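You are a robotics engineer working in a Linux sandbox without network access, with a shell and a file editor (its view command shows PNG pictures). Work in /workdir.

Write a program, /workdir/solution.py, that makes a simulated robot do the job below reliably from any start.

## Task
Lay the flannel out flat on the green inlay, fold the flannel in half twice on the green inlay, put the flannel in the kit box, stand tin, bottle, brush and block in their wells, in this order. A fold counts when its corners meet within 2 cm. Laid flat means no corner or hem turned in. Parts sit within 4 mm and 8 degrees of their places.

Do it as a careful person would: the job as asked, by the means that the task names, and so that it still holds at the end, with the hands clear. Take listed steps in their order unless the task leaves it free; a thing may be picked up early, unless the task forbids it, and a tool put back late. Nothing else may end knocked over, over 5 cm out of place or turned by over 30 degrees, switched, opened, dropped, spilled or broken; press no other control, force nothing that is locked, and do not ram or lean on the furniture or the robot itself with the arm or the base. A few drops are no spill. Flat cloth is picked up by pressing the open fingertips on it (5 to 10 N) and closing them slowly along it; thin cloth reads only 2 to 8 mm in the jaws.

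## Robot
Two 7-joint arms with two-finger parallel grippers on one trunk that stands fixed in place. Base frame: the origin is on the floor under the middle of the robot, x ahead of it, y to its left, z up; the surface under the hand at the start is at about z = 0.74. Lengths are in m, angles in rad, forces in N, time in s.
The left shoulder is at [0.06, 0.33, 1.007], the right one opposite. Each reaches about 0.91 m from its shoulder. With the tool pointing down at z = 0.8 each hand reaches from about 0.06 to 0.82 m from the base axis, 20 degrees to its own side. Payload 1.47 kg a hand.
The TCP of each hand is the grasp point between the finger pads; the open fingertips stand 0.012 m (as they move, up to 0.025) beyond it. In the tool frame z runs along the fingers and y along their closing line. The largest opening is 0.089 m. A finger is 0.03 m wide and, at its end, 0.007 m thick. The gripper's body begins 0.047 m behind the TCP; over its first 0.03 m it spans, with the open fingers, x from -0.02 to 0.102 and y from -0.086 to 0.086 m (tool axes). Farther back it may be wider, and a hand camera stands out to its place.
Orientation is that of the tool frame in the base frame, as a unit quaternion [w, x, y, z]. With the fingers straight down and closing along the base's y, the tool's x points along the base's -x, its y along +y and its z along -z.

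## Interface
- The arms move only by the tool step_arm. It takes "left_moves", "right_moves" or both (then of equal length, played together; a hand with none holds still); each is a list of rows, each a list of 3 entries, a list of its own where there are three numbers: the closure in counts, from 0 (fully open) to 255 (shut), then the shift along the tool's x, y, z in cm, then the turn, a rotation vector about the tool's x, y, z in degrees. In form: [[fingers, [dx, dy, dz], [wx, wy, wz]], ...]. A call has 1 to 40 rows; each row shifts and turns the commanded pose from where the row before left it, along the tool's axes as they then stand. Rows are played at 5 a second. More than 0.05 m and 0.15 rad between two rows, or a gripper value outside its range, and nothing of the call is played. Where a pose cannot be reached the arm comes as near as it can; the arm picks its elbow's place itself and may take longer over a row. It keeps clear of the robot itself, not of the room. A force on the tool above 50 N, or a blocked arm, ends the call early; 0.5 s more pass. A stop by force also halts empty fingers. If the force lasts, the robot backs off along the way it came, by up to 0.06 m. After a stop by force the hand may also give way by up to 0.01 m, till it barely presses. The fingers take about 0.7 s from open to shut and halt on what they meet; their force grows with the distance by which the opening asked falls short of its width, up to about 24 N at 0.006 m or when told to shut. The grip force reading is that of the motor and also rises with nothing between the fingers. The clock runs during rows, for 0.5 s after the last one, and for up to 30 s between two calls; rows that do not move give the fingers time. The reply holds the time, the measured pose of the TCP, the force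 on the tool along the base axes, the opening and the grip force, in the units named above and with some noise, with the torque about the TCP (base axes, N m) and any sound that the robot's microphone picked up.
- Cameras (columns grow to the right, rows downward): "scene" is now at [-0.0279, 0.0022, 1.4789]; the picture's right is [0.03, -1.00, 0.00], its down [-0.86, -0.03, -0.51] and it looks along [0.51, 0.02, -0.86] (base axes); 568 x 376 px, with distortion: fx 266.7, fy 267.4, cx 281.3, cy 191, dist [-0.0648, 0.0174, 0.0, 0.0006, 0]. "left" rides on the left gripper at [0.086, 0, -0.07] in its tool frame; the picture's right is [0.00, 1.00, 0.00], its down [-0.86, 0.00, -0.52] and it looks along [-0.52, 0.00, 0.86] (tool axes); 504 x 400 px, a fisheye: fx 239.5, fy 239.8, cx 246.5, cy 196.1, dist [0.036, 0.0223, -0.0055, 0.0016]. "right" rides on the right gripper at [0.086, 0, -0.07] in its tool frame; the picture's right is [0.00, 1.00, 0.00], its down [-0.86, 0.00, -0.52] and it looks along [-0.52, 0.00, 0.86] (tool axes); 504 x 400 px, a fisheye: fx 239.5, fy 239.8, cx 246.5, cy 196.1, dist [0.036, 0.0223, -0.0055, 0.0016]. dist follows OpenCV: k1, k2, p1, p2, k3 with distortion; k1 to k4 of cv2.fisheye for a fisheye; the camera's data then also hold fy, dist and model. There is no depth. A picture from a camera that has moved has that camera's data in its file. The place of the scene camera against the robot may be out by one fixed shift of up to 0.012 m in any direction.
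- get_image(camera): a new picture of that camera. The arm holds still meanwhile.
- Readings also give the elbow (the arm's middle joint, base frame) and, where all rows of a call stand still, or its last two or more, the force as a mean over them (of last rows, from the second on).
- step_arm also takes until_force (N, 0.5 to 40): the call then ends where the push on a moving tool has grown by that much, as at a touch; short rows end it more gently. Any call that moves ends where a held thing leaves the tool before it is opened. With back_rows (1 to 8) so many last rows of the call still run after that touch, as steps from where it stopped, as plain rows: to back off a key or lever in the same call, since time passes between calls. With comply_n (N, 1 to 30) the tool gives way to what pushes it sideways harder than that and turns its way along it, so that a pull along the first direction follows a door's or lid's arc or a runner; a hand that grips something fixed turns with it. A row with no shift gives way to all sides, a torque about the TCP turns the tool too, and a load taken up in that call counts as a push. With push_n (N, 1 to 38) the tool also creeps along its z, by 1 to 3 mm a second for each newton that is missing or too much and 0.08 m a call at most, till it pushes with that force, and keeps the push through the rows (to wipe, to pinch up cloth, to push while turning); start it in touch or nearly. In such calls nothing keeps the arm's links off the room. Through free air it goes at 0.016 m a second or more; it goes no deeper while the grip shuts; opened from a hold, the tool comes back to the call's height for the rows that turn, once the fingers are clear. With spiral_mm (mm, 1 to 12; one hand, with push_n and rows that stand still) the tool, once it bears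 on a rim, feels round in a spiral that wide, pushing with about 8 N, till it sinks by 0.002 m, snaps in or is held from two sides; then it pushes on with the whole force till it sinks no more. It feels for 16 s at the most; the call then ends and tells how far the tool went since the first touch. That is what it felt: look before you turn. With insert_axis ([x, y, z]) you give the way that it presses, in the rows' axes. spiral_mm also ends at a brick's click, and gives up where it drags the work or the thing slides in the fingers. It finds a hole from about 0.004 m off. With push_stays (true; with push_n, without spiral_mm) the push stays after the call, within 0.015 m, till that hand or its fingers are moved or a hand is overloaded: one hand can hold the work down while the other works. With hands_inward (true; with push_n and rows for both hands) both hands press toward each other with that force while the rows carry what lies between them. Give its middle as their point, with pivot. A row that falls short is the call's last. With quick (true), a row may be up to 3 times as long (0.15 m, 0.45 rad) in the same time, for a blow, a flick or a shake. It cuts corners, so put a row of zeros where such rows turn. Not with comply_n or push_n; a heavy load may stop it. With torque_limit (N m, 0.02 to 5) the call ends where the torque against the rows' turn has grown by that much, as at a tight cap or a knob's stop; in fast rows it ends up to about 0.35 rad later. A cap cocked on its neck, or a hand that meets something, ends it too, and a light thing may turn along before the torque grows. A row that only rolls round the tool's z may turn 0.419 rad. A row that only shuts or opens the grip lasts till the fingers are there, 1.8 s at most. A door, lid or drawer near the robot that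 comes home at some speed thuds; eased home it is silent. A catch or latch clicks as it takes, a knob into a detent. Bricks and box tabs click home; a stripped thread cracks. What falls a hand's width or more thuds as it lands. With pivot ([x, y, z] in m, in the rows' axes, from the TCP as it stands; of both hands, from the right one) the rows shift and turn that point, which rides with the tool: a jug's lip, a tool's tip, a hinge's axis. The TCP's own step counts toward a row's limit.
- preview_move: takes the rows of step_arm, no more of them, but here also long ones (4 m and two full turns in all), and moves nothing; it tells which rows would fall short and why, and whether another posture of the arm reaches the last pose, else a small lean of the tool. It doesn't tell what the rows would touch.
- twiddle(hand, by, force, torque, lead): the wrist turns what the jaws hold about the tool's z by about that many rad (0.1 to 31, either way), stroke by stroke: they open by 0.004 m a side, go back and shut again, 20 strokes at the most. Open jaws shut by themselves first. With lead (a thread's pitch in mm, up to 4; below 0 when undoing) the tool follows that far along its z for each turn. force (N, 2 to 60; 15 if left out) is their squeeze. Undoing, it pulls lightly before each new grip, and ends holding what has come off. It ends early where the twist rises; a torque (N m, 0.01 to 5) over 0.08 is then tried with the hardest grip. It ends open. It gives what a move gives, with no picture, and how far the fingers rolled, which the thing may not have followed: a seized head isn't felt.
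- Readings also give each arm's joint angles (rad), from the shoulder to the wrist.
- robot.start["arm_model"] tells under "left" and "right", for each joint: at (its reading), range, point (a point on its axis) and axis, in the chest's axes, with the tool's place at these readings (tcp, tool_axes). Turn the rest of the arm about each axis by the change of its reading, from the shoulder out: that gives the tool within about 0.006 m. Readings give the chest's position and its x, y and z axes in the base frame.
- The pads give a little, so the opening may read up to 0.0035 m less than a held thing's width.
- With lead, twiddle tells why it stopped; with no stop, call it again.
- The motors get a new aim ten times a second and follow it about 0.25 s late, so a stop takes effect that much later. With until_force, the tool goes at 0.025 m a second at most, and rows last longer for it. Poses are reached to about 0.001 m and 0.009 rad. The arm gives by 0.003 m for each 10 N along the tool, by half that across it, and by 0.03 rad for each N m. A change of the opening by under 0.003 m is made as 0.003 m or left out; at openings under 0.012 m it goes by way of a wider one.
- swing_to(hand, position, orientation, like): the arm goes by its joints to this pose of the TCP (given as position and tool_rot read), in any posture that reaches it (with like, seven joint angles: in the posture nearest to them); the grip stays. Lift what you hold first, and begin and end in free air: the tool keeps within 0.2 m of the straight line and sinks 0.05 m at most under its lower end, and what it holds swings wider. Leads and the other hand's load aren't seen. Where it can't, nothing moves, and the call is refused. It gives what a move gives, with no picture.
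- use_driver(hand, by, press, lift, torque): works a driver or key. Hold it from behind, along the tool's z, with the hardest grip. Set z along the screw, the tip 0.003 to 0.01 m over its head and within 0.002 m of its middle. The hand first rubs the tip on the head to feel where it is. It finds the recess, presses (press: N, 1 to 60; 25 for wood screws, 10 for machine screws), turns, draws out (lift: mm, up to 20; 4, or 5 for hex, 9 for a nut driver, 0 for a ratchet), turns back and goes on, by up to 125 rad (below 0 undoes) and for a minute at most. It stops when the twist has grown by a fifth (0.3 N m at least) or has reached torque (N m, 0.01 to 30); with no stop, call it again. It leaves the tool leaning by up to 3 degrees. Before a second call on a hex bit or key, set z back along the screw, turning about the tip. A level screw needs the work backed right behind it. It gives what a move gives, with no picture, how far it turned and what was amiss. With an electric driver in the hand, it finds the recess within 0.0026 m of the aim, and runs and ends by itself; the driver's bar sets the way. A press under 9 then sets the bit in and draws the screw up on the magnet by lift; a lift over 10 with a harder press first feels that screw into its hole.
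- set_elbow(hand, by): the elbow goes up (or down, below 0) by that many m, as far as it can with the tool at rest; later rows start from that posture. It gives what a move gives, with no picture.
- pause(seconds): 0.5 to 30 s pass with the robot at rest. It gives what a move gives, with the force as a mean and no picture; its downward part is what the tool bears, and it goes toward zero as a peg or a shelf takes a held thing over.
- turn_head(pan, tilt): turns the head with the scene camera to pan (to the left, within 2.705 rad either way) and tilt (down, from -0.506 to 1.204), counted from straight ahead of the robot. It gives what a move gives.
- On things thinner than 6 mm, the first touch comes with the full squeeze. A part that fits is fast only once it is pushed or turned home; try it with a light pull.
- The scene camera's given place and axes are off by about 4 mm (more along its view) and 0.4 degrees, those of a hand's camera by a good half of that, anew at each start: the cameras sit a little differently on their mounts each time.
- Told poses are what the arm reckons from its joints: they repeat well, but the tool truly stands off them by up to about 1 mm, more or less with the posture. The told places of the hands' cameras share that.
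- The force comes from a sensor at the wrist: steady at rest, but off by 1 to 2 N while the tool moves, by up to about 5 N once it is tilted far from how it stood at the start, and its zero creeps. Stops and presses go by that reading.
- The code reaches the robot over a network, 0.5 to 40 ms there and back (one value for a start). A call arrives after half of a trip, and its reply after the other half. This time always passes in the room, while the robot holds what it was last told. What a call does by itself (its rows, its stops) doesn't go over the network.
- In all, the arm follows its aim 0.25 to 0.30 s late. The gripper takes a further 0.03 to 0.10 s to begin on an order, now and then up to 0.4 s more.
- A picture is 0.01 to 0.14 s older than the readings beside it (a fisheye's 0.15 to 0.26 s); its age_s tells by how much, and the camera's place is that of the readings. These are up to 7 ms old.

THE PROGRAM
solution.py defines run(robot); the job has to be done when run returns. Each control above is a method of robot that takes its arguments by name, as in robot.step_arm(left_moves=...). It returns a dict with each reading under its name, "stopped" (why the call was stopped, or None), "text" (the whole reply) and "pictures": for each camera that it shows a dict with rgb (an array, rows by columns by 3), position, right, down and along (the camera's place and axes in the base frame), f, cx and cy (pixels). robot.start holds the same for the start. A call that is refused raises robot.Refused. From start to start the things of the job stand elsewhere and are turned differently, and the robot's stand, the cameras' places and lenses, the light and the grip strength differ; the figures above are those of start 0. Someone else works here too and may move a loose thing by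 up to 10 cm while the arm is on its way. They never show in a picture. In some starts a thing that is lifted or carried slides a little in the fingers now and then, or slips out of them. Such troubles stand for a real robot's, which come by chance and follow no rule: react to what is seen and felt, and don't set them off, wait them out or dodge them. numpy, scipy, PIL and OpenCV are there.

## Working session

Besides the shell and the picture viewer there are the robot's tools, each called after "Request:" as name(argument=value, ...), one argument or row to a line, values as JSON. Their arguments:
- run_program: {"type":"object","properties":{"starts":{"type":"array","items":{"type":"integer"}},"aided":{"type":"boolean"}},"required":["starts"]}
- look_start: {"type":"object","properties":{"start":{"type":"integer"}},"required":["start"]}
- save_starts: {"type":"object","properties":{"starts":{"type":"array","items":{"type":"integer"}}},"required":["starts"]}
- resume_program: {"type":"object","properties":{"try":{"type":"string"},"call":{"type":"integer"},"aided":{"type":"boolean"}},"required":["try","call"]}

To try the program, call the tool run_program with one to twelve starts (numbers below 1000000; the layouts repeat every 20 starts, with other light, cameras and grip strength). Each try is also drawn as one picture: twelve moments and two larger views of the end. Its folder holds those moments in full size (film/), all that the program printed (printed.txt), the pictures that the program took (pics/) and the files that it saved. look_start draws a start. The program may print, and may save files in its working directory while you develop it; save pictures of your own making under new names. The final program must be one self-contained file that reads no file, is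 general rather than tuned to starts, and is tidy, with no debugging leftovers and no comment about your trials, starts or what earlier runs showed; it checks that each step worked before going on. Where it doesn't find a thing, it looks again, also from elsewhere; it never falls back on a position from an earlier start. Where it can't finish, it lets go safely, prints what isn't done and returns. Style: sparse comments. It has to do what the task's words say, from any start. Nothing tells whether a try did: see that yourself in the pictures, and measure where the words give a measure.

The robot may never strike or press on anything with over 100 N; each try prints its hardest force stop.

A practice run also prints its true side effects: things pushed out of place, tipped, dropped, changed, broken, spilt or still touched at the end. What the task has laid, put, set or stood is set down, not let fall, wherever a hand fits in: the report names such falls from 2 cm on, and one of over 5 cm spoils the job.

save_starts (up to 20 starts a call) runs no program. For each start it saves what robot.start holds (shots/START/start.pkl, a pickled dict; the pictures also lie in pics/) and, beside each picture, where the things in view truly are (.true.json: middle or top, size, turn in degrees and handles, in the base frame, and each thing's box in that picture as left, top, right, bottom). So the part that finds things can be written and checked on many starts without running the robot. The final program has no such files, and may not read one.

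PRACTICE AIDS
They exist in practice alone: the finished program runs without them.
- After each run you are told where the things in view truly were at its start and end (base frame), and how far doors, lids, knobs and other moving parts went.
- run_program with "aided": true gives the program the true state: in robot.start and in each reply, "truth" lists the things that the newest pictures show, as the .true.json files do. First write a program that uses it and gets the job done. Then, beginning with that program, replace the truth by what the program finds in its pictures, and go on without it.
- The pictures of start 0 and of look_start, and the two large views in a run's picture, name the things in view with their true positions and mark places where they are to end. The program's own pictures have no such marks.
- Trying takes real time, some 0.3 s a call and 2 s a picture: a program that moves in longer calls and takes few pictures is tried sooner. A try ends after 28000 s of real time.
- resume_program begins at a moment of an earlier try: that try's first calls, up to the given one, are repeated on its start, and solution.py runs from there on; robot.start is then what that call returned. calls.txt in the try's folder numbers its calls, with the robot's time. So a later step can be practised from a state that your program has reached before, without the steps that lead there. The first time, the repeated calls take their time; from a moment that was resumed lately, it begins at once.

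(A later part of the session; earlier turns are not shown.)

View /tmp/a.png

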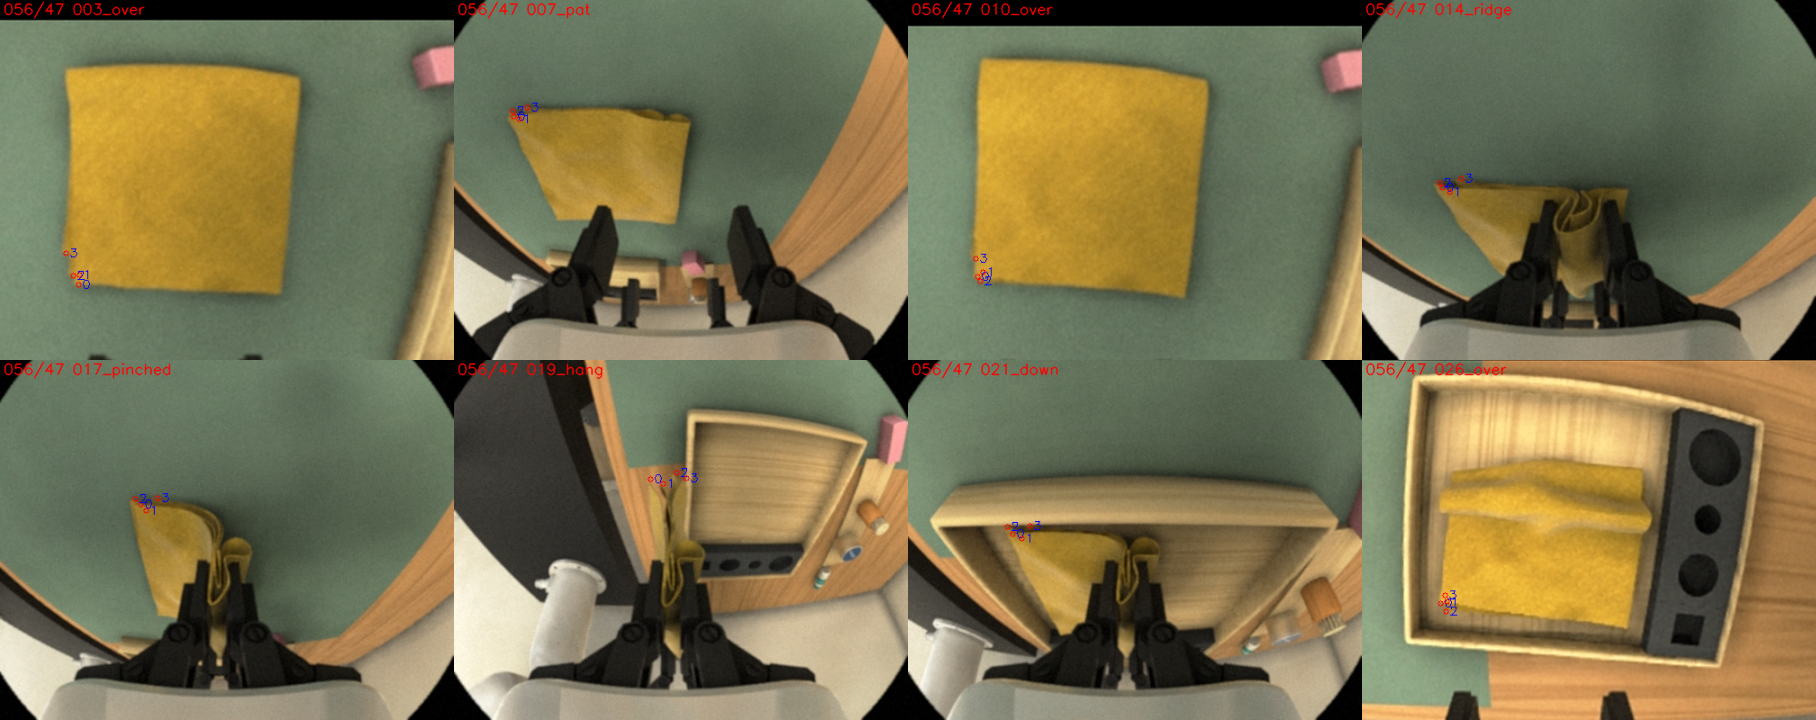

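```bash
cd /workdir && cat src/85_flannel.py
```

```text
CORNER = 0.024
HOOK = 0.0115
EDGE = 0.02
APART = 15.0
# Ways of the fingertips while they lay hanging cloth down: distance along the table, and height.
LAY_FOLD = [(-0.24, 0.175), (-0.24, 0.15), (-0.14, 0.115), (-0.07, 0.07), (-0.025, 0.033), (0.0, 0.008)]
LAY_IN_BOX = [(-0.13, 0.14), (-0.05, 0.11), (0.0, 0.07), (0.038, 0.035), (0.065, 0.016)]
FLIPS = [(0, 0), (0, 180), (180, 0), (180, 180)]


def fold_path(mid, angle, roll, scale=1.0):
    """The path that lays two hanging halves down with their fold at a place."""
    return [(mid + u * toward(angle - 90), scale * z, angle, roll * ramp(u, -0.2, -0.025)) for u, z in LAY_FOLD]


def ridge(a, b):
    """Pairs of spots to pinch just within two hems, each pair a little deeper."""
    return [(a - inset * unit(a - b), b + inset * unit(a - b)) for inset in (0.013, 0.018, 0.024)]


class Flannel:
    """Lays the flannel flat, folds it twice and puts it in the box."""

    def __init__(self, scene):
        self.scene, self.table, self.rig = scene, scene.table, scene.rig
        self.hands = Pincers(scene)
        self.home = self.work_place()
        self.let_go_at, self.thick = [], []

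    def work_place(self):
        """The middle of the flat flannel: as near to the right hand as the things beside the inlay allow."""
        edge = np.array([(x, -SIDE / 2, self.table.z + 0.02) for x in np.linspace(-0.17, 0.19, 19)])
        for dy in np.arange(-0.03, 0.0701, 0.01):
            home = self.table.mid + (np.clip(0.47 - self.table.mid[0], -0.06, -0.01), dy)
            if self.scene.distance(edge + at(home, 0)).min() > 0.055:
                break
        return home

    def see(self, hand, xy, height=0.42, thickness=0.003):
        """The silhouette from straight above a place, and whether all of it shows."""
        for heading in (0, -90 * SIDES[hand], 90 * SIDES[hand]):
            cam = self.table.view(hand, xy - 0.1 * height * toward(heading), height, heading, 10.0, 0.04)
            if cam:
                mask, known = cloth_plan(self.table, cam, thickness)
                if mask.sum() * self.table.grid.cell ** 2 < 0.002:
                    break
                return Shape(self.table.grid, mask), not (grow(mask, 2) & ~known).any()
        return None, False

    def overview(self, xy=None, height=0.42, thickness=0.003):
        """The whole silhouette, looked for in other places too if it isn't at the expected one."""
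        spots = [self.home if xy is None else xy, self.table.mid + (0, 0.15), self.scene.box.mid, self.table.mid]
        for spot in spots:
            for _ in range(3):
                hand = 'left' if spot[1] > self.table.low[1] + 0.08 else 'right'
                self.table.park(*set(HANDS) - {hand})
                shape, whole = self.see(hand, spot, height, thickness)
                if shape is None:
                    break
                if whole and norm(shape.mid - spot) < 0.25 * height:
                    return shape
                spot, height = shape.mid, 0.46
            if shape:
                return shape
        raise Trouble('the flannel is not to be seen')

    def closer(self, shape, hand, tip):
        """The silhouette and a tip of it as a hovering hand sees them; no tip if it has gone."""
        mask, known = cloth_plan(self.table, self.table.look(hand))
        near = known & (np.linalg.norm(self.table.grid.xy - tip, axis=-1) < 0.09)
        if not (mask & near).any():
            return shape, None
        shape = Shape(self.table.grid, largest(np.where(near, mask, shape.mask)))
        for places, reach in (([place for place, _, _ in shape.tips(155)], 0.03), (shape.line, 0.02)):
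            seen = min(places, key=lambda place: norm(place - tip), default=tip + 1)
            if norm(seen - tip) < reach:
                return shape, seen
        return shape, None

    def unmoved(self, shape, poses, thickness=0.003):
        """Whether the hovering hands see the flannel where it was."""
        for hand, (p, _) in poses.items():
            mask, known = cloth_plan(self.table, self.table.look(hand), thickness)
            near = known & (np.linalg.norm(self.table.grid.xy - p[:2], axis=-1) < 0.11)
            if shrink((mask ^ shape.mask) & near, 2).sum() * self.table.grid.cell ** 2 > 0.00015:
                return False
        return True

    def pinch_tips(self, shape, tips, offsets, headings, share, **options):
        """Pinch the flannel at some offsets from its tips, as seen from close by."""
        def poses(deeper):
            spots = {h: shape.pinch_near(tips[h] + offsets[h], across(toward(headings[h])), PINCH, share) for h in tips}
            return {h: self.hands.pose(h, xy + deeper * unit(shape.mid - xy), 0.004, headings[h]) for h, xy in spots.items()}

        tips = dict(tips)
        if not self.hands.hover(poses(0.0)):
            return False
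        for hand in tips:
            shape, tips[hand] = self.closer(shape, hand, tips[hand])
            if tips[hand] is None:
                return False
        return self.hands.pinch([poses(deeper) for deeper in (0.0, 0.005, 0.011, 0.018)], 8, **options)

    def is_thin(self, hand):
        return self.rig.width(hand) < TWO_LAYERS

    def draw_out(self, shape, tips):
        """Hang the flannel from the first thin tip that the left hand can take and draw it out across the inlay."""
        hands, way = self.hands, toward(58)
        start = self.home + (-0.12, -0.16)
        for (tip, inward, _), skew, flip in itertools.product(tips, (0, 20, -20), (0, 180)):
            heading = bearing(-inward) + flip + skew
            try:
                pinch = {'left': hands.pose('left', tip + 0.02 * inward, 0.004, heading)}
                stages = [hands.raised(pinch, 0.2)] + [
                    {'left': hands.pose('left', start + u * way, z, 58 + flip + skew)}
                    for u, z in ((0.0, 0.445), (0.13, 0.36), (0.39, 0.045), (0.45, 0.011))]
            except Unreachable:
                continue
            if abs(wrap(heading - self.rig.azimuth('left', tip))) < 160 and hands.feasible(stages, pinch):
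                taken = self.is_thin if len(self.thick) < 2 else None
                if not self.pinch_tips(shape, {'left': tip}, {'left': 0.0}, {'left': heading}, 0.62, taken=taken):
                    self.thick.append(tip)
                    return False
                self.thick = []
                return hands.go(stages, 0.04)
        return False

    def over_edge(self, end, drop, width):
        """Paths that let hanging cloth down before the table and draw it over the edge, which unrolls its corners."""
        edge, paths = self.table.low[0] - EDGE, []
        for shift in (0.0, -0.04, -0.08, 0.04):
            def place(x):
                return np.array([x, end[1] + shift * np.clip((end[0] - x) / (end[0] - edge), 0, 1)])

            flank = np.array([at(place(x) - (0, width / 2), self.table.z + 0.01) for x in np.linspace(edge, end[0], 20)])
            if shift > 0 or self.scene.distance(flank).min() > 0.015:
                stations = [(edge - 0.04, drop + 0.06, 1), (edge - 0.04, drop - 0.05, 1), (edge + 0.35 * drop, 0.55 * drop, 0.7),
                            (min(edge + drop, end[0] - 0.06), 0.25 * drop, 0.3), (end[0] - 0.028, 0.028, 0), (end[0], 0.006, 0)]
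                paths += [[(place(x), z, 90, roll * share) for x, z, share in stations] for roll in (10, 28)]
        return paths

    def paths(self, end, side, drop=0.29, width=SIDE):
        """Paths that lay hanging cloth out to an end, ahead (side 1) or toward the robot, the best first."""
        shoulder = self.rig.chain['right'].point[0]
        farthest = shoulder[0] + np.sqrt(0.79 ** 2 - (end[1] - 0.13 - shoulder[1]) ** 2)
        run = np.array([np.clip(end[0] - side * (drop + 0.14), 0.24, farthest) - end[0], 0.0])
        way = [(1.0, drop + 0.075), (0.98, drop + 0.02), (0.55, drop - 0.055), (0.3, 0.42 * drop), (0.08, 0.022), (0.0, 0.005)]
        flat = [[(end + share * u * run, z, 90, 0.0) for u, z in way] for share in (1.0, 0.85)]
        return self.over_edge(end, drop, width) + flat if side > 0 else flat

    def hang_and_lay(self, paths, widest):
        """Lift what both hands hold, take up the slack between them and lay it out."""
        hands, rig = self.hands, self.rig
        hold = Hold(hands.poses())
        span = hold.span - 0.01
        widest = max(widest, hold.span)
        path = hands.choose(paths, widest=widest)[0]
        hold.span = span
        if path is None or not hands.go(hands.hoist(hold, path), 0.04, rest=2):
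            return False
        before, hold.span = norm(rig.place('left') - rig.place('right')), widest
        rig.move(hands.ways(hands.along(hold, path[:1])), 0.02, until_force=2.0)
        hold.span = span + norm(rig.place('left') - rig.place('right')) - before - 0.002
        if not hands.holding() or not hands.go(hands.along(hold, path)):
            return False
        self.let_go_at = [rig.place(h)[:2] for h in HANDS]
        return True

    def spread_end(self, side):
        middle = np.clip(0.46 + 0.08 * side, self.table.mid[0] - 0.055, self.table.mid[0] + 0.05)
        return np.array([middle + side * 0.113, self.home[1]])

    def spread(self, shape, tips, inward, headings, side):
        """Hang the flannel from the ends of a hem, lay it out and smooth those corners outward."""
        hands = self.hands
        taken = self.is_thin if shape.area < 0.55 * SIDE ** 2 else None
        if not self.pinch_tips(shape, tips, {h: CORNER * inward[h] for h in HANDS}, headings, 0.5, staying=inward, taken=taken):
            return False
        if not self.hang_and_lay(self.paths(self.spread_end(side), side), SIDE - 0.02):
            return False
        hands.press(HANDS, [0] + OPENING, 5, {h: 0.5 * unit((-side, -SIDES[h])) for h in HANDS})
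        hands.rise(HANDS)
        return True

    def likely_corners(self, shape):
        """The tips of a heap, first those that are near and look right-angled at any scale."""
        def cost(tip):
            misfit = sum(abs(shape.cover(tip[0], radius) - 0.24) for radius in (0.03, 0.06, 0.09))
            held = any(norm(tip[0] - spot) < 0.12 for spot in self.let_go_at)
            return misfit + 0.5 * tip[0][0] + 0.2 * held + sum(norm(tip[0] - spot) < 0.07 for spot in self.thick)

        return sorted(shape.tips(), key=cost)

    def shoulders(self, shape, held):
        """Places on the hems that run from the far tip of a drawn-out flannel, short of where they turn into its flanks."""
        reach = np.linalg.norm(shape.line - held, axis=1)
        far = shape.line[np.argmax(reach)]
        aside = (shape.line - held) @ across(unit(far - held))
        usable = (np.linalg.norm(shape.line - far, axis=1) > 0.11) & (reach > reach.max() - 0.15)
        found = []
        for side in (1, -1):
            score = np.where(usable & (side * aside > 0), side * aside + 0.45 * reach, 0)
            shoulder = shape.line[np.argmax(score)]
            if score.any():
                found.append((side * aside[np.argmax(score)], shape.nearest(shoulder + 0.008 * unit(far - shoulder))))
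        return [place for _, place in sorted(found, key=lambda pair: -pair[0])]

    def open_heap(self, shape):
        """Draw the flannel out by a corner, take a hem across from it, and spread it between the two."""
        hands = self.hands
        tips = self.likely_corners(shape)
        for last in (False, True):
            if not self.draw_out(shape, tips):
                return False
            held = self.rig.place('left')[:2]
            views = (self.table.view('right', held + offset, 0.34, -45, 0.0, 0.04) for offset in ((-0.11, -0.33), (-0.1, -0.38)))
            cam = next(filter(None, views), None)
            mask = cloth_plan(self.table, cam)[0] if cam else None
            if cam is None or mask.sum() < 500:
                return False
            shape = Shape(self.table.grid, mask)
            tips = sorted(shape.tips(150), key=lambda tip: -norm(tip[0] - held))
            if last or not tips or norm(tips[0][0] - held) > 0.32:
                break
            hands.release(['left'], 0.02 * toward(58))
            self.table.park('right')
        end = np.array([np.clip(0.57, self.table.mid[0] + 0.07, self.table.mid[0] + 0.17), self.home[1] + 0.03])
        paths = self.paths(end, 1, 0.31, 0.37)
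        for tip in self.shoulders(shape, held):
            heading = self.second_heading(tip, paths)
            if heading is not None and self.pinch_tips(shape, {'right': tip}, {'right': 0.0}, {'right': heading}, 0.55):
                if self.hang_and_lay(paths, 0.35):
                    hands.release(HANDS, (0.02, 0.0))
                    return True
                break
        return False

    def second_heading(self, tip, paths):
        """How the right hand can pinch a tip, so that both hands can then lay the flannel out."""
        hands, options = self.hands, {}
        for heading in bearing(self.rig.place('left')[:2] - tip) + np.array([0, 180]):
            try:
                options[heading] = {'left': hands.poses()['left'], 'right': hands.pose('right', tip, 0.004, heading)}
            except Unreachable:
                pass
        path, k = hands.choose(paths, options.values(), widest=0.35)
        return path and list(options)[k]

    def hems(self, shape, quad):
        """Pairs of tips that look like the two ends of one hem, the likeliest first."""
        corners = [(shape.nearest(corner), unit(quad.mid - corner), 90 + 2500 * gap) for corner, gap in zip(quad.corners, quad.gaps)]
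        tips = shape.tips(130) if shape.area < 0.75 * SIDE ** 2 else []
        tips += [corner for corner in corners if all(norm(corner[0] - tip[0]) > 0.03 for tip in tips)]
        found = []
        for a, b in itertools.combinations(tips, 2):
            length, bulge = norm(a[0] - b[0]), shape.bulge(a[0], b[0])
            held = sum(norm(end[0] - spot) < 0.07 for end in (a, b) for spot in self.let_go_at)
            if 0.23 < length < 0.335 and bulge < 0.04 and (held < 2 or shape.area > 0.8 * SIDE ** 2):
                cost = 8 * abs(length - SIDE + 0.004) + 6 * bulge + (abs(a[2] - 92) + abs(b[2] - 92)) / 200 + 0.2 * held
                found.append((cost, a, b))
        return [(a, b) for _, a, b in sorted(found, key=lambda hem: hem[0])]

    def plan_spread(self, shape, hems, sides=(1, -1)):
        """The first hem that the hands can take and lay out to one of some sides, as the arguments of spread."""
        hands = self.hands
        for ends in hems:
            for a, b in sorted((ends, ends[::-1]), key=lambda pair: pair[1][0][1] - pair[0][0][1]):
                e = unit(a[0] - b[0])
                side = 1 if across(e) @ (shape.mid - a[0]) > 0 else -1
                if side not in sides or abs(wrap(bearing(e) - 90)) > 115:
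                    continue
                tips, inward, options = {'left': a[0], 'right': b[0]}, {}, []
                for hand, (_, _, angle) in zip(HANDS, (a, b)):
< truncated lines 275-315 >
...er in quad.corners]) - 0.026 * quad.outward
        middles = np.array([shape.nearest(middle) for middle in quad.middles])
        lines = [(SIDE - quad.sides[k], corners[[k, k - 3]]) for k in range(4)]
        for a, b in (middles[::2], middles[1::2]):
            lines.append((SIDE - 0.002 - norm(a - b), np.array([a + 0.02 * unit(b - a), b + 0.02 * unit(a - b)])))
        lines = sorted((line for line in lines if line[0] > 0.0095), key=lambda line: -line[0])
        if np.ptp(quad.diagonals) > 0.01:
            lines.append((np.ptp(quad.diagonals) / 2, corners[np.argmin(quad.diagonals)::2]))
        return lines

    def stretch(self, shape):
        """Pull out pleats and slant, along each line for as long as that helps."""
        def same(a, b):
            return min(norm(a - b), norm(a - b[::-1])) < 0.09

        done = []
        for _ in range(8):
            lines = [line for line in self.slack_lines(shape) if not any(same(line[1], spots) for spots in done)]
            if not lines or not self.is_open(shape) or Quad(shape).blunt > HOOK + 0.002:
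                break
            lack, spots = lines[0]
            if any(self.pull(shape, spots + inward * (shape.mid - spots.mean(0)), lack / 2 + 0.004) for inward in (0, 0.35)):
                shape = self.overview()
            if any(same(spots, ends) and left > 0.65 * lack for left, ends in self.slack_lines(shape)):
                done.append(spots)
                if lack > 0.025 or len(done) > 1:
                    break
        return shape

    def wipe_open(self, shape, quad, k):
        """Pin the flannel with one finger while the other one wipes a turned-in corner outward."""
        hands, out = self.hands, quad.outward[k]
        start = quad.corners[k] - (0.022 + 2 * max(quad.gaps[k], 0.012)) * out
        for hand, by in itertools.product(HANDS if start[1] > self.home[1] else HANDS[::-1], (90, -90)):
            try:
                down = {hand: hands.pose(hand, start, 0.003, bearing(out) + by, 2 * out)}
            except Unreachable:
                continue
            p, R = down[hand]
            self.table.park(*set(HANDS) - {hand})
            if abs(wrap(bearing(out) + by - self.rig.azimuth(hand, start))) < 150 and hands.feasible(
                    [{hand: (p + at(0.035 * out, 0), R, 0.08)}], down):
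                if hands.hover(down, 0.014) and self.unmoved(shape, down):
                    self.rig.move(hands.ways([down]), 0.03)
                    hands.wipe(hand, out)
                return

    def wipe_corners(self, shape, places):
        """Wipe the corners at some places, each for as long as it helps."""
        quad = Quad(shape)
        for place in places:
            for _ in range(3):
                before = quad.gaps[quad.corner_at(place)]
                self.wipe_open(shape, quad, quad.corner_at(place))
                shape = self.overview()
                quad = Quad(shape)
                if not 0.008 < quad.gaps[quad.corner_at(place)] < before - 0.003:
                    break
        return shape

    def suspects(self, quad):
        """The corners that seem to be turned in, or whose hem does, the worst first."""
        lack = quad.gaps + 0.7 * np.maximum(SIDE - 0.011 - np.minimum(quad.sides, np.roll(quad.sides, 1)), 0)
        return [quad.corners[k] for k in np.argsort(-lack) if lack[k] > 0.0085]

    def turn_over(self, shape, place):
        """Lay the flannel on its other face, where what was turned under at a corner can be wiped open."""
        quad = Quad(shape)
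        k = quad.corner_at(place)
        for hem in sorted((k, k - 1), key=lambda i: -abs(quad.middles[i][0] - quad.mid[0])):
            a, b = sorted((shape.nearest(0.27 * quad.corners[(hem + i) % 4] + 0.73 * quad.corners[(hem + j) % 4])
                           for i, j in ((0, -1), (1, 2))), key=lambda end: -end[1])
            side = -1 if across(a - b) @ (quad.mid - a) > 0 else 1
            end = self.spread_end(-side) + (side * 0.226, 0)
            if self.drape(shape, ridge(a, b), self.paths(end, side, 0.21), (0.02 * side, 0)):
                self.let_go_at = [self.rig.place(h)[:2] for h in HANDS]
                shape = self.overview()
                quad = Quad(shape)
                trailing = np.argsort(side * quad.corners[:, 0])[:2]
                blunt = [i for i in trailing if quad.gaps[i] > 0.008]
                return self.wipe_corners(shape, quad.corners[blunt or trailing])
            shape = self.overview()
            if not self.is_open(shape):
                break
        return shape

    def fetch(self, shape):
        """Bring the flannel back onto the inlay."""
        hands, grid = self.hands, self.table.grid
        hand = 'left' if shape.mid[1] > self.table.low[1] + 0.1 else 'right'
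        inside = np.minimum(ndimage.distance_transform_edt(shape.mask) * grid.cell, 0.03)[shape.mask]
        spots = grid.xy[shape.mask]
        level = np.minimum(self.scene.distance(np.c_[spots, np.full(len(spots), self.table.z + Box.RIM)]), 0.022)
        spot = spots[np.argmax(inside + level - 0.02 * np.linalg.norm(spots - shape.mid, axis=1))]
        for heading in self.rig.azimuth(hand, spot) + np.array([0, 60, -60, 120, -120]):
            over, down, high = ({hand: hands.pose(hand, spot, z, heading)} for z in (0.034, 0.021, 0.2))
            if hands.feasible([hands.raised(over, 0.05), high], over) and hands.hover(over):
                self.rig.move(hands.ways([over]), 0.03)
                self.rig.move(hands.ways([down, hands.raised(down, -0.02)]), 0.005, until_force=4)
                hands.pinch([{hand: hands.poses()[hand]}] * 2, 8)
                hands.go([high])
                return

    def is_open(self, shape):
        quad = Quad(shape)
        on_inlay = all(self.table.on_inlay(corner, -0.008) for corner in quad.corners)
        return on_inlay and shape.area > 0.7 * SIDE ** 2 and quad.sides.min() > 0.215 and quad.blunt < 0.06

    def is_flat(self, shape, leeway=1.0):
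        quad = Quad(shape)
        misfits = np.abs(quad.sides - SIDE).max(), quad.blunt, quad.stray, np.ptp(quad.diagonals)
        return np.all(np.less(misfits, leeway * np.array([0.014, 0.009, 0.012, 0.02])))

    def smooth(self, shape):
        """Wipe open what is turned in on top, and pull out the pleats."""
        if Quad(shape).blunt < HOOK:
            shape = self.stretch(shape)
        quad = Quad(shape)
        if shape.area > 0.82 * SIDE ** 2 and quad.blunt > 0.0085:
            shape = self.wipe_corners(shape, quad.corners[quad.gaps > max(0.0085, 0.6 * quad.blunt)])
            if Quad(shape).blunt < min(HOOK, quad.blunt - 0.003):
                shape = self.stretch(shape)
        return shape

    def flatten(self, shape):
        """Work the flannel until it lies flat and square; gives its silhouette."""
        spreads = remedies = 0
        for _ in range(20):
            try:
                plan = None
                if self.is_open(shape):
                    shape = self.smooth(shape)
                    if self.is_open(shape) and self.is_flat(shape, 1 + 0.08 * remedies):
                        return shape
                    remedies += 1
                if self.is_open(shape) and shape.area > 0.82 * SIDE ** 2:
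                    quad, spreads = Quad(shape), 0
                    sound = [(a, b) for a, b in self.hems(shape, quad) if max(a[2], b[2]) < 118 and norm(a[0] - b[0]) > 0.28]
                    plan = remedies % 2 and self.plan_spread(shape, sound, [1])
                    if not plan:
                        shape = self.turn_over(shape, (self.suspects(quad) or quad.corners)[0])
                if not plan and shape.area > (0.42, 0.6, 9)[spreads] * SIDE ** 2:
                    plan = self.plan_spread(shape, self.hems(shape, Quad(shape)))
                spreads = spreads + 1 if plan else 0
                if plan:
                    done = self.spread(shape, *plan)
                elif self.table.on_inlay(shape.mid, 0.04):
                    done = self.open_heap(shape)
                else:
                    done = self.fetch(shape)
            except Unreachable:
                done = False
            if not done:
                self.hands.abandon(self.home)
            shape = self.overview()
        raise Trouble('the flannel does not lie flat')

    def drape(self, shape, spots, paths, onward, double=False):
        """Pinch a ridge up between two spots, lay the flannel along one of some paths, and let it go."""
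        hands, e, options = self.hands, unit(np.subtract(*spots[0])), []
        apart = APART if double else 0.0
        for flips in [(0, 180)] if double else FLIPS:
            try:
                options.append([{h: hands.pose(h, xy, 0.003, bearing(e) + flip, -SIDES[h] * apart * e)
                                 for h, xy, flip in zip(HANDS, ends, flips)} for ends in spots])
            except Unreachable:
                pass
        path, k = hands.choose(paths, [tries[0] for tries in options], apart)
        if path is None:
            return False
        ready = hands.hover(options[k][0], WIDE if double else PINCH) and self.unmoved(shape, options[k][0])
        if ready and (hands.gather(options[k]) if double else hands.pinch(options[k], 9)):
            hold, path = Hold(hands.poses(), apart), hands.choose(paths, apart=apart)[0]
            if path and hands.go(hands.hoist(hold, path), 0.03, rest=2) and hands.go(hands.along(hold, path), 0.028):
                hands.release(HANDS, onward)
                return True
        hands.abandon(self.home)
        return False

    def fold_once(self, shape):
        quad = Quad(shape)
        k = quad.facing(toward(88))
        ends = quad.middles[[k, k - 2]] + 0.004 * across(unit(quad.middles[k] - quad.mid))
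        mid, onward = self.home + (0.01, 0) + 0.06 * toward(-65), toward(-65)
        self.drape(shape, ridge(*ends), [fold_path(mid, 25, 15)], 0.02 * onward)
        return self.overview(mid - 0.06 * onward, 0.42, 0.005)

    def fold_twice(self, shape):
        quad = Quad(shape)
        k = min(np.argsort(quad.sides)[2:], key=lambda side: -quad.middles[side] @ toward(115))
        e = across(unit(quad.middles[k - 1] - quad.middles[k - 3]))
        e *= np.sign(e @ toward(115))
        hem, fold = (quad.middles[i] for i in (k, k - 2))
        spots = [(hem - inset * e, fold + 0.013 * e) for inset in (0.015, 0.01)]
        mid = np.array([max(0.52, self.table.low[0] + 0.17), self.home[1] - 0.05])
        self.drape(shape, spots, [fold_path(mid, 90, roll, 0.92) for roll in (30, 22, 12, 0)], (0.02, 0), True)
        return self.overview(mid - (0.055, 0), 0.26, 0.008)

    def is_folded(self, shape, times):
        """Whether the silhouette is as small and trim as it is when the corners meet."""
        quad = Quad(shape)
        short, long = np.sort(quad.sides).reshape(2, 2)
        over = np.r_[2 * (short - SIDE / 2), long - SIDE if times == 1 else 2 * (long - SIDE / 2)]
        return over.min() > -0.025 and over.max() < 0.03 and quad.blunt < 0.016 and quad.stray < 0.014

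    def scoop(self, poses, back):
        """Close on a fold from beyond it, with the inner fingers staying where they stand."""
        hands = self.hands
        self.rig.move(hands.ways([hands.raised(poses, 0.035, 0.036), poses]), 0.02)
        hands.press(HANDS, [0.036, 0.036, 0.03, 0.025, 0.019, 0.0135, 0, 0, 0], 7, {h: 0.9 * back for h in HANDS})

    def way_to_box(self, hold, start, before=(), pinch=None):
        """Stages that carry the hanging flannel to the box, and stages that slide it in over the near rim."""
        hands, box = self.hands, self.scene.box
        bay, angles = box.world(Box.BAY), wrap(box.yaw - 85, 90) + 85 + np.array([0, 5, -5, 10, -10])
        margins = [0.006] if pinch else [0.002, -0.006]
        for margin, angle, height, sway, roll in itertools.product(margins, angles, (0.26, 0.22), (0, 10, 18), (0, 15, 30, 40)):
            onward = toward(angle - 90)
            lifted, over = (start, height, hold.angle, roll), (bay + LAY_IN_BOX[0][0] * onward, height, angle, roll)
            try:
                carry = [*before, hands.pair(hold, *lifted), *hands.glide(hold, lifted, over, sway)]
                lay = [hands.pair(hold, bay + u * onward, z, angle, roll * share, sway)
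                       for (u, z), share in zip(LAY_IN_BOX, (1.0, 0.8, 0.6, 0.4, 0.3))]
            except Unreachable:
                continue
            if hands.feasible(carry + lay, pinch, margin):
                return carry, lay
        raise Unreachable('the box is out of reach')

    def into_box(self, shape):
        """Take the folded flannel by its fold and lay it in the box."""
        hands, quad = self.hands, Quad(shape)
        k = quad.facing(toward(0))
        e = unit(quad.corners[(k + 1) % 4] - quad.corners[k])
        back = across(e)
        poses = {h: hands.pose(h, quad.middles[k] + 0.013 * back + SIDES[h] * 0.069 * e, 0.006,
                               bearing(SIDES[h] * e), 7 * back - SIDES[h] * APART * e) for h in HANDS}

        def way(hold, pinch=None):
            rise = [hands.pair(hold, hold.mid + u * back, z, hold.angle) for u, z in ((0.01, 0.045), (0.05, 0.12), (0.1, 0.19))]
            return self.way_to_box(hold, hold.mid + 0.1 * back, rise, pinch)

        way(Hold(poses, APART), poses)
        if not hands.hover(poses, 0.036) or not self.unmoved(shape, poses, 0.008):
            return
        self.scoop(poses, back)
        hold = Hold(hands.poses(), APART)
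        hold.span -= 0.004
        carry, lay = way(hold)
        while hands.go(carry, 0.03):
            if not self.scene.box_moved():
                if hands.go(lay, 0.02, until_force=12):
                    hands.release()
                break
            now = Hold(hands.poses())
            hold.angle = now.angle
            carry, lay = self.way_to_box(hold, now.mid)

    def is_in_box(self, shape):
        return np.abs(self.scene.box.local(shape.line) - Box.BAY).max() < 0.106 and self.is_folded(shape, 2)

    def put_away(self):
        shape = self.overview()
        for _ in range(5):
            shape = self.fold_once(self.flatten(shape))
            folded = False
            for _ in range(3):
                if self.is_folded(shape, 1):
                    shape = self.fold_twice(shape)
                    folded = self.is_folded(shape, 2)
            for _ in range(3 * folded):
                if self.table.on_inlay(shape.mid, 0.06) and self.is_folded(shape, 2):
                    self.scene.find_box()
                    try:
                        self.into_box(shape)
                    finally:
                        self.hands.abandon(self.home)
                    shape = self.overview(self.scene.box.world(Box.BAY), 0.3, 0.016)
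                    if self.is_in_box(shape):
                        return
        raise Trouble('the flannel is not folded in the box')
```

```bash
cd /workdir; cat dev/harness.py dev/h2.py dev/h3.py dev/x13.py; ls runs/055_start47 runs/055_start47/pics | head -60; cat dev/y1.py
```

```text
import time, pickle, os
LOG=open('log.txt','w')
def log(*a):
    print(*[np.round(x,3).tolist() if isinstance(x,np.ndarray) else (round(x,4) if isinstance(x,float) else x) for x in a],file=LOG,flush=True)
SIG={0: [0.3876, 0.0573, 1.0599, 0.3857, -0.2556, 1.0872], 1: [0.3799, 0.0943, 1.0846, 0.4148, -0.2048, 1.0568], 2: [0.4628, -0.0019, 1.0597, 0.3746, -0.272, 1.0838], 3: [0.4435, 0.131, 0.9928, 0.4373, -0.3595, 1.0657], 4: [0.5456, 0.023, 1.0247, 0.4425, -0.3324, 1.0427], 5: [0.458, 0.0667, 1.0228, 0.4466, -0.4063, 1.0471], 6: [0.459, 0.1976, 1.0661, 0.4168, -0.201, 1.0218], 7: [0.4353, 0.1566, 1.0369, 0.4126, -0.2095, 1.0839], 8: [0.5431, 0.2445, 0.9837, 0.4229, -0.1883, 1.0356], 9: [0.4124, 0.2106, 1.0703, 0.4273, -0.1774, 1.0203], 10: [0.4446, 0.128, 1.0173, 0.4519, -0.3261, 0.9855], 11: [0.3824, 0.0851, 1.0727, 0.4457, -0.3304, 0.9954], 12: [0.382, 0.0863, 1.0654, 0.4189, -0.1965, 1.0215], 13: [0.4242, 0.1855, 1.0547, 0.4494, -0.2082, 0.9867], 14: [0.4311, 0.1686, 1.0001, 0.5445, -0.2361, 0.9974], 15: [0.4528, 0.096, 1.0515, 0.4699, -0.4212, 1.0164], 16: [0.3804, 0.0925, 1.0735, 0.4689, -0.2561, 1.003], 17: [0.3783, 0.1026, 1.0764, 0.4141, -0.206, 1.0503], 18: [0.445, 0.1275, 1.0225, 0.4028, -0.2274, 1.0442], 19: [0.4343, 0.158, 0.996, 0.4686, -0.256, 0.9996]}
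def layout(robot):
    v=np.array(robot.start['left_position']+robot.start['right_position'])
    return min(SIG,key=lambda k:np.linalg.norm(v-SIG[k]))
STATE={'n':0,'truth':None,'tag':'','t0':time.time()}
_call=Rig.call
def call(self,name,**k):
    t=time.time(); STATE['n']+=1
    try: r=_call(self,name,**k)
    except self.robot.Refused as e:
        log('#',STATE['n'],name,'REFUSED',e); raise
    if r.get('truth'): STATE['truth']=r['truth']
    extra=[l for l in r['text'].split('head pan')[-1].split('\n')[1:] if not l.startswith('stopped')] if 'head pan' in r['text'] else ''
    hs=[h for h in HANDS if h+'_moves' in k or k.get('hand')==h]
    log('#',STATE['n'],name,k.get('camera',''),'t=%s'%r.get('t'),'(%.0f)'%(time.time()-t),(r.get('stopped') or '')[:110],extra or '',
        *['%s %s F%s w%s/%s'%(h[0],r[h+'_position'],r[h+'_force'],r[h+'_gripper_width'],r[h+'_finger_force']) for h in hs if h+'_position' in r])
    if name=='get_image':
        pickle.dump({'pic':r['pictures'][k['camera']],'cam':k['camera'],'truth':r.get('truth'),'last':{a:b for a,b in self.now.items() if a not in('pictures','arm_model')}},open('p%03d_%s.pkl'%(STATE['n'],STATE['tag'] or k['camera']),'wb'))
    return r
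Rig.call=call
_play=Rig.play
def play(self,poses,**k):
    why=_play(self,poses,**k)
    off={h:norm(self.place(h)-p[-1][0]) for h,p in poses.items()}
    if not why and max(off.values())>0.004 and not k.get('push_n'): log('   SHORT',{h:round(v,3) for h,v in off.items()},[l for l in self.now['text'].split('\n') if not l.startswith(('left_','right_','chest','head','t:'))],*[self.joints(h) for h in off])
    return why
Rig.play=play
def true(name,top=False):
    for x in STATE['truth'] or []:
        if x['name']==name and (name!='kit box' or ('top' in x)==top): return x
def corners(say=True):
    f=true('flannel')
    if f and say: log('   TRUE cloth',f['own_corners'],f['lies_open'],f['top_z'],{k:v for k,v in f.items() if k not in('own_corners','lies_open','top_z','name','corners','centre')})
    return f and np.array(f['own_corners'])
def snap(rig,cam,tag):
    STATE['tag']=tag; c=rig.look(cam); STATE['tag']=''; return c
def boot(robot,n):
    "rig and table at a resumed moment of start n"
    s=pickle.load(open('/workdir/shots/%d/start.pkl'%n,'rb'))
    robot.start.setdefault('arm_model',s['arm_model'])
    if 'left_position' not in robot.start: robot.start.update(robot.pause(seconds=0.5))
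    rig=Rig(robot); t=Table(rig); t.survey(t.read(Cam(s['pictures']['scene']),'scene')); STATE['truth']=robot.start.get('truth'); return rig,t
def save_state(scene):
    t=scene.table
    pickle.dump({'table':{k:v for k,v in t.__dict__.items() if k not in('rig','grid')},'wall':t.rig.wall,'box':(scene.box.mid,scene.box.yaw,scene.box.z),'things':[(x.kind.name,x.mid,x.axes) for x in scene.things.values()]},open('state.pkl','wb'))
def boot2(robot,run):
    n=int(run.split('start')[-1])%20
    rig,t=boot(robot,n); s=pickle.load(open('/workdir/runs/%s/state.pkl'%run,'rb')); t.__dict__.update(s['table']); rig.wall=s['wall']
    sc=Scene(t); sc.box=Box(*s['box']); K={k.name:k for k in KINDS}; sc.things={n:Thing(K[n],m,a) for n,m,a in s['things']}
    return rig,t,sc
def variant():
    "next number from a counter shared by parallel tries"
    for k in range(100):
        try: os.mkdir('/workdir/state/v%d'%k); return k
        except FileExistsError: pass
FULL={'tin':'polish tin','bottle':'cleaner bottle','brush':'round brush','block':'buffing block'}
def cmp(th):
    x=th and true(FULL[th.kind.name])
    return th and (th.kind.name,np.round(th.mid,4).tolist(),'tilt %.1f match %.2f'%(th.tilt,th.match),x and ('err',np.round((th.mid-x['centre'])*1e3,1).tolist(),x['tilt']))
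def wrapm(cls,name,after,tag=None):
    f=getattr(cls,name)
    def g(self,*a,**k):
        if tag: STATE['tag']=tag
        r=f(self,*a,**k); after(self,r,*a); return r
    setattr(cls,name,g)
wrapm(Scene,'survey',lambda s,r,*a:log('SURVEY',s.box.mid,s.box.yaw,*[cmp(t) for t in s.things.values()]),'survey')
wrapm(Scene,'inspect',lambda s,r,*a:log('INSPECT',cmp(r)),'insp')
wrapm(Scene,'study_box',lambda s,r,*a:log('BOX',s.box.mid.round(4).tolist(),s.box.yaw,true('kit box') and true('kit box')['centre']),'box')
wrapm(Scene,'is_seated',lambda s,r,k,c:log('SEATED',r,k.name,s.box.well(k.name).round(4).tolist(),true(FULL[k.name])))
for nm in('seat','stand','lay'): wrapm(Stower,'plan_'+nm,lambda s,r,th,nm=nm:log('PLAN',nm,r and (np.round(th.held_from(*r[0]).axis,2).tolist(),np.round(r[1].mid,3).tolist(),round(aim_of(r[0][1])[0]))))
wrapm(Stower,'pick',lambda s,r,*a:log('PICK',r),'pre')
wrapm(Stower,'carry',lambda s,r,*a:log('CARRY',r))
wrapm(Stower,'insert',lambda s,r,*a:log('INSERT',r))
def cloth_obstacle(t,cam):
    m=cloth_plan(t,cam)[0]; g=t.grid; d=(ndimage.distance_transform_edt(~m)*g.cell).astype(np.float32); f=Scene.distance
    def distance(self,points,skip=None):
        ij=np.clip(np.round(g.index(points)).astype(int),0,np.array(g.shape)-1)
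        return np.minimum(f(self,points,skip),np.hypot(d[ij[...,0],ij[...,1]],np.maximum(points[...,2]-0.77,0))+0.02)
    Scene.distance=distance
def qs(s):
    q=Quad(s); return 'area %.2f sides %s diag %s blunt %.0f stray %.0f'%(s.area/SIDE**2,np.round(q.sides*1e3).astype(int).tolist(),np.round(q.diagonals*1e3).astype(int).tolist(),q.blunt*1e3,q.stray*1e3)
def tc():
    f=true('flannel')
    if not f: return ''
    C=np.array(f['own_corners']); D=np.round(1e3*np.array([norm(C[i]-C[j]) for i,j in((0,1),(1,2),(2,3),(3,0),(0,2),(1,3))])).astype(int).tolist()
    return '| open %s d %s'%(f['lies_open'],D)
def tuck(s):
    f=true('flannel')
    if not f or s.area<0.7*SIDE**2: return ''
    q=Quad(s); C=np.array(f['own_corners'])[:,:2]; k=q.facing(toward(0))
    return 'tuck FR,FL,NL,NR %s'%[int(1e3*np.linalg.norm(C-q.corners[(k+i)%4],axis=1).min()) for i in range(4)]
wrapm(Flannel,'overview',lambda s,r,*a:log('VIEW',STATE['n'],qs(r),tc(),tuck(r)),'over')
wrapm(Flannel,'closer',lambda s,r,sh,h,tip:r[1] is None and log('GONE',h,tip),'close')
wrapm(Flannel,'unmoved',lambda s,r,*a:r or log('MOVED'),'hover')
wrapm(Flannel,'draw_out',lambda s,r,*a:(STATE.update(tag='cone'),log('DRAW',STATE['n'],r)))
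wrapm(Flannel,'plan_spread',lambda s,r,*a:log('SPREAD',r and (np.round(r[0]['left'],2).tolist(),np.round(r[0]['right'],2).tolist(),[round(x) for x in r[2].values()],r[3])))
wrapm(Flannel,'hang_and_lay',lambda s,r,*a:log('LAID',STATE['n'],r,round(norm(np.subtract(*s.let_go_at)),3) if r else ''))
for nm in('pull','wipe_open','turn_over','fetch','flatten','drape','into_box'): wrapm(Flannel,nm,lambda s,r,*a,nm=nm:log(nm.upper(),STATE['n'],r if isinstance(r,bool) else ''))
wrapm(Flannel,'is_folded',lambda s,r,sh,k:log('FOLDED',k,r))
wrapm(Flannel,'is_in_box',lambda s,r,sh:log('INBOX',r,np.abs(s.scene.box.local(sh.line)-Box.BAY).max(0)))
wrapm(Pincers,'abandon',lambda s,r,*a:log('ABANDON',STATE['n']))
wrapm(Pincers,'pinch',lambda s,r,t,*a:log('PINCH',STATE['n'],r,[s.rig.width(h) for h in t[0]]))
wrapm(Pincers,'go',lambda s,r,*a:r or log('GOFAIL',STATE['n'],[s.rig.width(h) for h in HANDS]))
wrapm(Table,'fit_mounts',lambda *a:0); STATE['tag']='cal'
_run=run
def run(robot):
    STATE['truth']=robot.start.get('truth')
    try: _run(robot)
    except Exception:
        import traceback; log('CRASH',traceback.format_exc()); print('crash')
    log('END',STATE['n'],round(time.time()-STATE['t0']))
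wrapm(Pincers,'unpinch',lambda s,r,h,*a:h and log('UNPINCH',STATE['n']))
wrapm(Pincers,'unpinch',lambda s,r,h,*a:h and log('UNPINCH',STATE['n']))
_press=Pincers.press
def press(self,hands,op,*a,**k):
    _press(self,hands,op,*a,**k)
Pincers.press=press
_pull=Flannel.pull
def pull(self,shape,spots,slide):
    m=spots.mean(0)-shape.mid; e=unit(spots[0]-spots[1]); kind='side' if norm(m)>0.06 else 'diag' if norm(spots[0]-spots[1])>0.31 else 'mid'
    log('NOTE',kind,round(bearing(m)) if kind=='side' else round(bearing(e))%180,round(slide*1e3)); return _pull(self,shape,spots,slide)
Flannel.pull=pull
V=variant(); LIMIT=1900
_ov=Flannel.overview
def overview(self,*a,**k):
    if STATE.get('flat') and time.time()-STATE['t0']>LIMIT: raise Trouble('time')
    return _ov(self,*a,**k)
Flannel.overview=overview
_fl=Flannel.flatten
def flatten(self,s):
    if STATE.get('flatdone',0)>=1 and STATE.get('twice'): raise Trouble('no second round')
    STATE['flat']=True; s=_fl(self,s); STATE['flat']=False; STATE['flatdone']=STATE.get('flatdone',0)+1
    if true('flannel'): C=np.array(true('flannel')['own_corners']); log('NOTE flat',round(time.time()-STATE['t0']),C)
    return s
Flannel.flatten=flatten
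wrapm(Pincers,'choose',lambda s,p,paths,pinches=(None,),*a:list(pinches)==[None] and log('NOTE',p[0] and ('E%d'%(p[0][0][3]) if p[0][0][3] else 'flat')))
wrapm(Pincers,'gather',lambda s,r,t:log('NOTE gather',STATE['n'],r,[s.rig.width(h) for h in HANDS]))
wrapm(Scene,'box_moved',lambda s,r,*a:log('NOTE boxmoved',STATE['n'],r),'bm')
def spread_mm():
    f=true('flannel')
    if not f: return ''
    C=np.array(f['own_corners']); return 'xy %.0f 3d %.0f'%tuple(1e3*max(norm((a-b)[:k]) for a in C for b in C) for k in(2,3)),np.round(1e3*(C-C.mean(0)*(1,1,0)-(0,0,.74))).astype(int).tolist()
_f2=Flannel.fold_twice
def fold_twice(self,shape):
    shape=_f2(self,shape); log('NOTE fold2',*spread_mm()); STATE['twice']=True; return shape
Flannel.fold_twice=fold_twice
_if=Flannel.is_folded
def is_folded(self,shape,times):
    r=_if(self,shape,times)
    return r or (times==2 and Quad(shape).sides.max()<0.22)
Flannel.is_folded=is_folded
_ib=Flannel.is_in_box
def is_in_box(self,shape):
    r=_ib(self,shape); log('NOTE box',*spread_mm()); return np.abs(self.scene.box.local(shape.mid)-Box.BAY).max()<0.05
Flannel.is_in_box=is_in_box
_pa=Flannel.put_away
def put_away(self):
    log('variant',V); save_state(self.scene)
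    try: _pa(self)
    except Trouble as e:
        log('NOTE trouble',repr(e)); STATE['flat']=False; self.hands.abandon(self.home); raise
    log('NOTE items',round(time.time()-STATE['t0']))
Flannel.put_away=put_away
_stow=Stower.stow
def stow(self,kind):
    if time.time()-STATE['t0']>2500: raise Trouble('time')
    return _stow(self,kind)
Stower.stow=stow
runs/055_start47:
calls.txt
film
film.png
log.txt
p003_over.pkl
p005_hover.pkl
p006_hover.pkl
p016_over.pkl
pics
printed.txt
solution.py

runs/055_start47/pics:
129_left.json
129_left.png
132_left.json
132_left.png
134_left.json
134_left.png
135_right.json
135_right.png
147_left.json
147_left.png
# fold 2 + box from a once-folded moment
P=dict(run='048_start47',W=0.075,F=10,inset=0.015,box=False,dz=-0.012,SW=0.036,far=0.144,shift=0.0,lay='flat',roll=0,grow=0.0,apart=15,stop=0.018,up=0.012,endroll=0,x=0.09)
exec(open('/workdir/dev/param.py').read())
def cor(tag,rig=None):
    if rig: snap(rig,'left',tag)
    f=true('flannel')
    if not f: log(tag,None); return
    C=np.array(f['own_corners']); log('C',tag,'xy %.0f'%(1e3*max(norm((a-b)[:2]) for a in C for b in C)),np.round(1e3*(C-(0,0,.74))).astype(int).tolist()); return C
def run(robot):
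    rig,t,sc=boot2(robot,P['run']); fl=Flannel(sc); hands=fl.hands; log(P)
    shape=fl.overview(fl.home+(0.01,0),0.42,0.005); C0=cor('once')
    quad = Quad(shape); A=P['apart']
    k = min(np.argsort(quad.sides)[2:], key=lambda side: -quad.middles[side] @ toward(115))
    e = across(unit(quad.middles[k - 1] - quad.middles[k - 3])); e *= np.sign(e @ toward(115))
    hem = quad.middles[k] + P['shift'] * across(e)
    ends=(hem-P['inset']*e,hem-P['far']*e); mid=fl.home+(P['x'],-0.05)
    poses={h: hands.pose(h, xy, 0.003, bearing(e) + flip, -SIDES[h] * A * e) for h, xy, flip in zip(HANDS, ends, (0,180))}
    if P['lay']=='flat': paths=[[(m,z+P['dz']*(z>0.05),a,P['roll']*(1-u)+r*u) for (m,z,a,_),u in zip(fold_path(mid,90,0),(0,0,0.3,0.7,1,1))] for r in (P['endroll'],P['endroll']-10,P['endroll']-20,0)]
    else: paths=fl.over_edge(mid,0.135,0.19)
    path=hands.choose(paths,[poses],A)[0]; log('path',[(np.round(m,2).tolist(),round(z,3),r) for m,z,a,r in path])
    W=P['W']; hands.hover(poses,W); rig.move(hands.ways([hands.raised(poses,0.03,W),hands.raised(poses,fingertip(W)-TIP)]),0.03)
    hands.press(HANDS,[W,W,*np.linspace(W,P['stop'],7)],P['F']); snap(rig,'left','ridge'); snap(rig,'right','ridge')
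    now=hands.poses(); rig.move(hands.ways([hands.raised(now,P['up'])]*2+[hands.raised(now,P['up'],0.0)]*3+[hands.raised(now,0.045)]*2)); log('widths',[rig.width(h) for h in HANDS],[rig.now[h+'_finger_force'] for h in HANDS])
    C1=cor('pinched',rig); log('along hem',np.round(1e3*(C1-C0)[:,:2]@across(e)))
    hold=Hold(hands.poses(),A); hold.span+=P['grow']
    hands.go(hands.hoist(hold,path),0.03,rest=2); cor('hang',rig)
    hands.go(hands.along(hold,path),0.028); hands.release(HANDS,(0.02,0))
    shape=fl.overview(mid-(0.055,0),0.26,0.008); cor('fold2'); fl.is_folded(shape,2)
    if P['box']:
        fl.into_box(shape); shape=fl.overview(sc.box.world(Box.BAY),0.3,0.016); cor('box'); fl.is_in_box(shape)
    print(*[l for l in open('log.txt') if not l.startswith(('#','   ','{','C once','VIEW 3'))],sep='')
```

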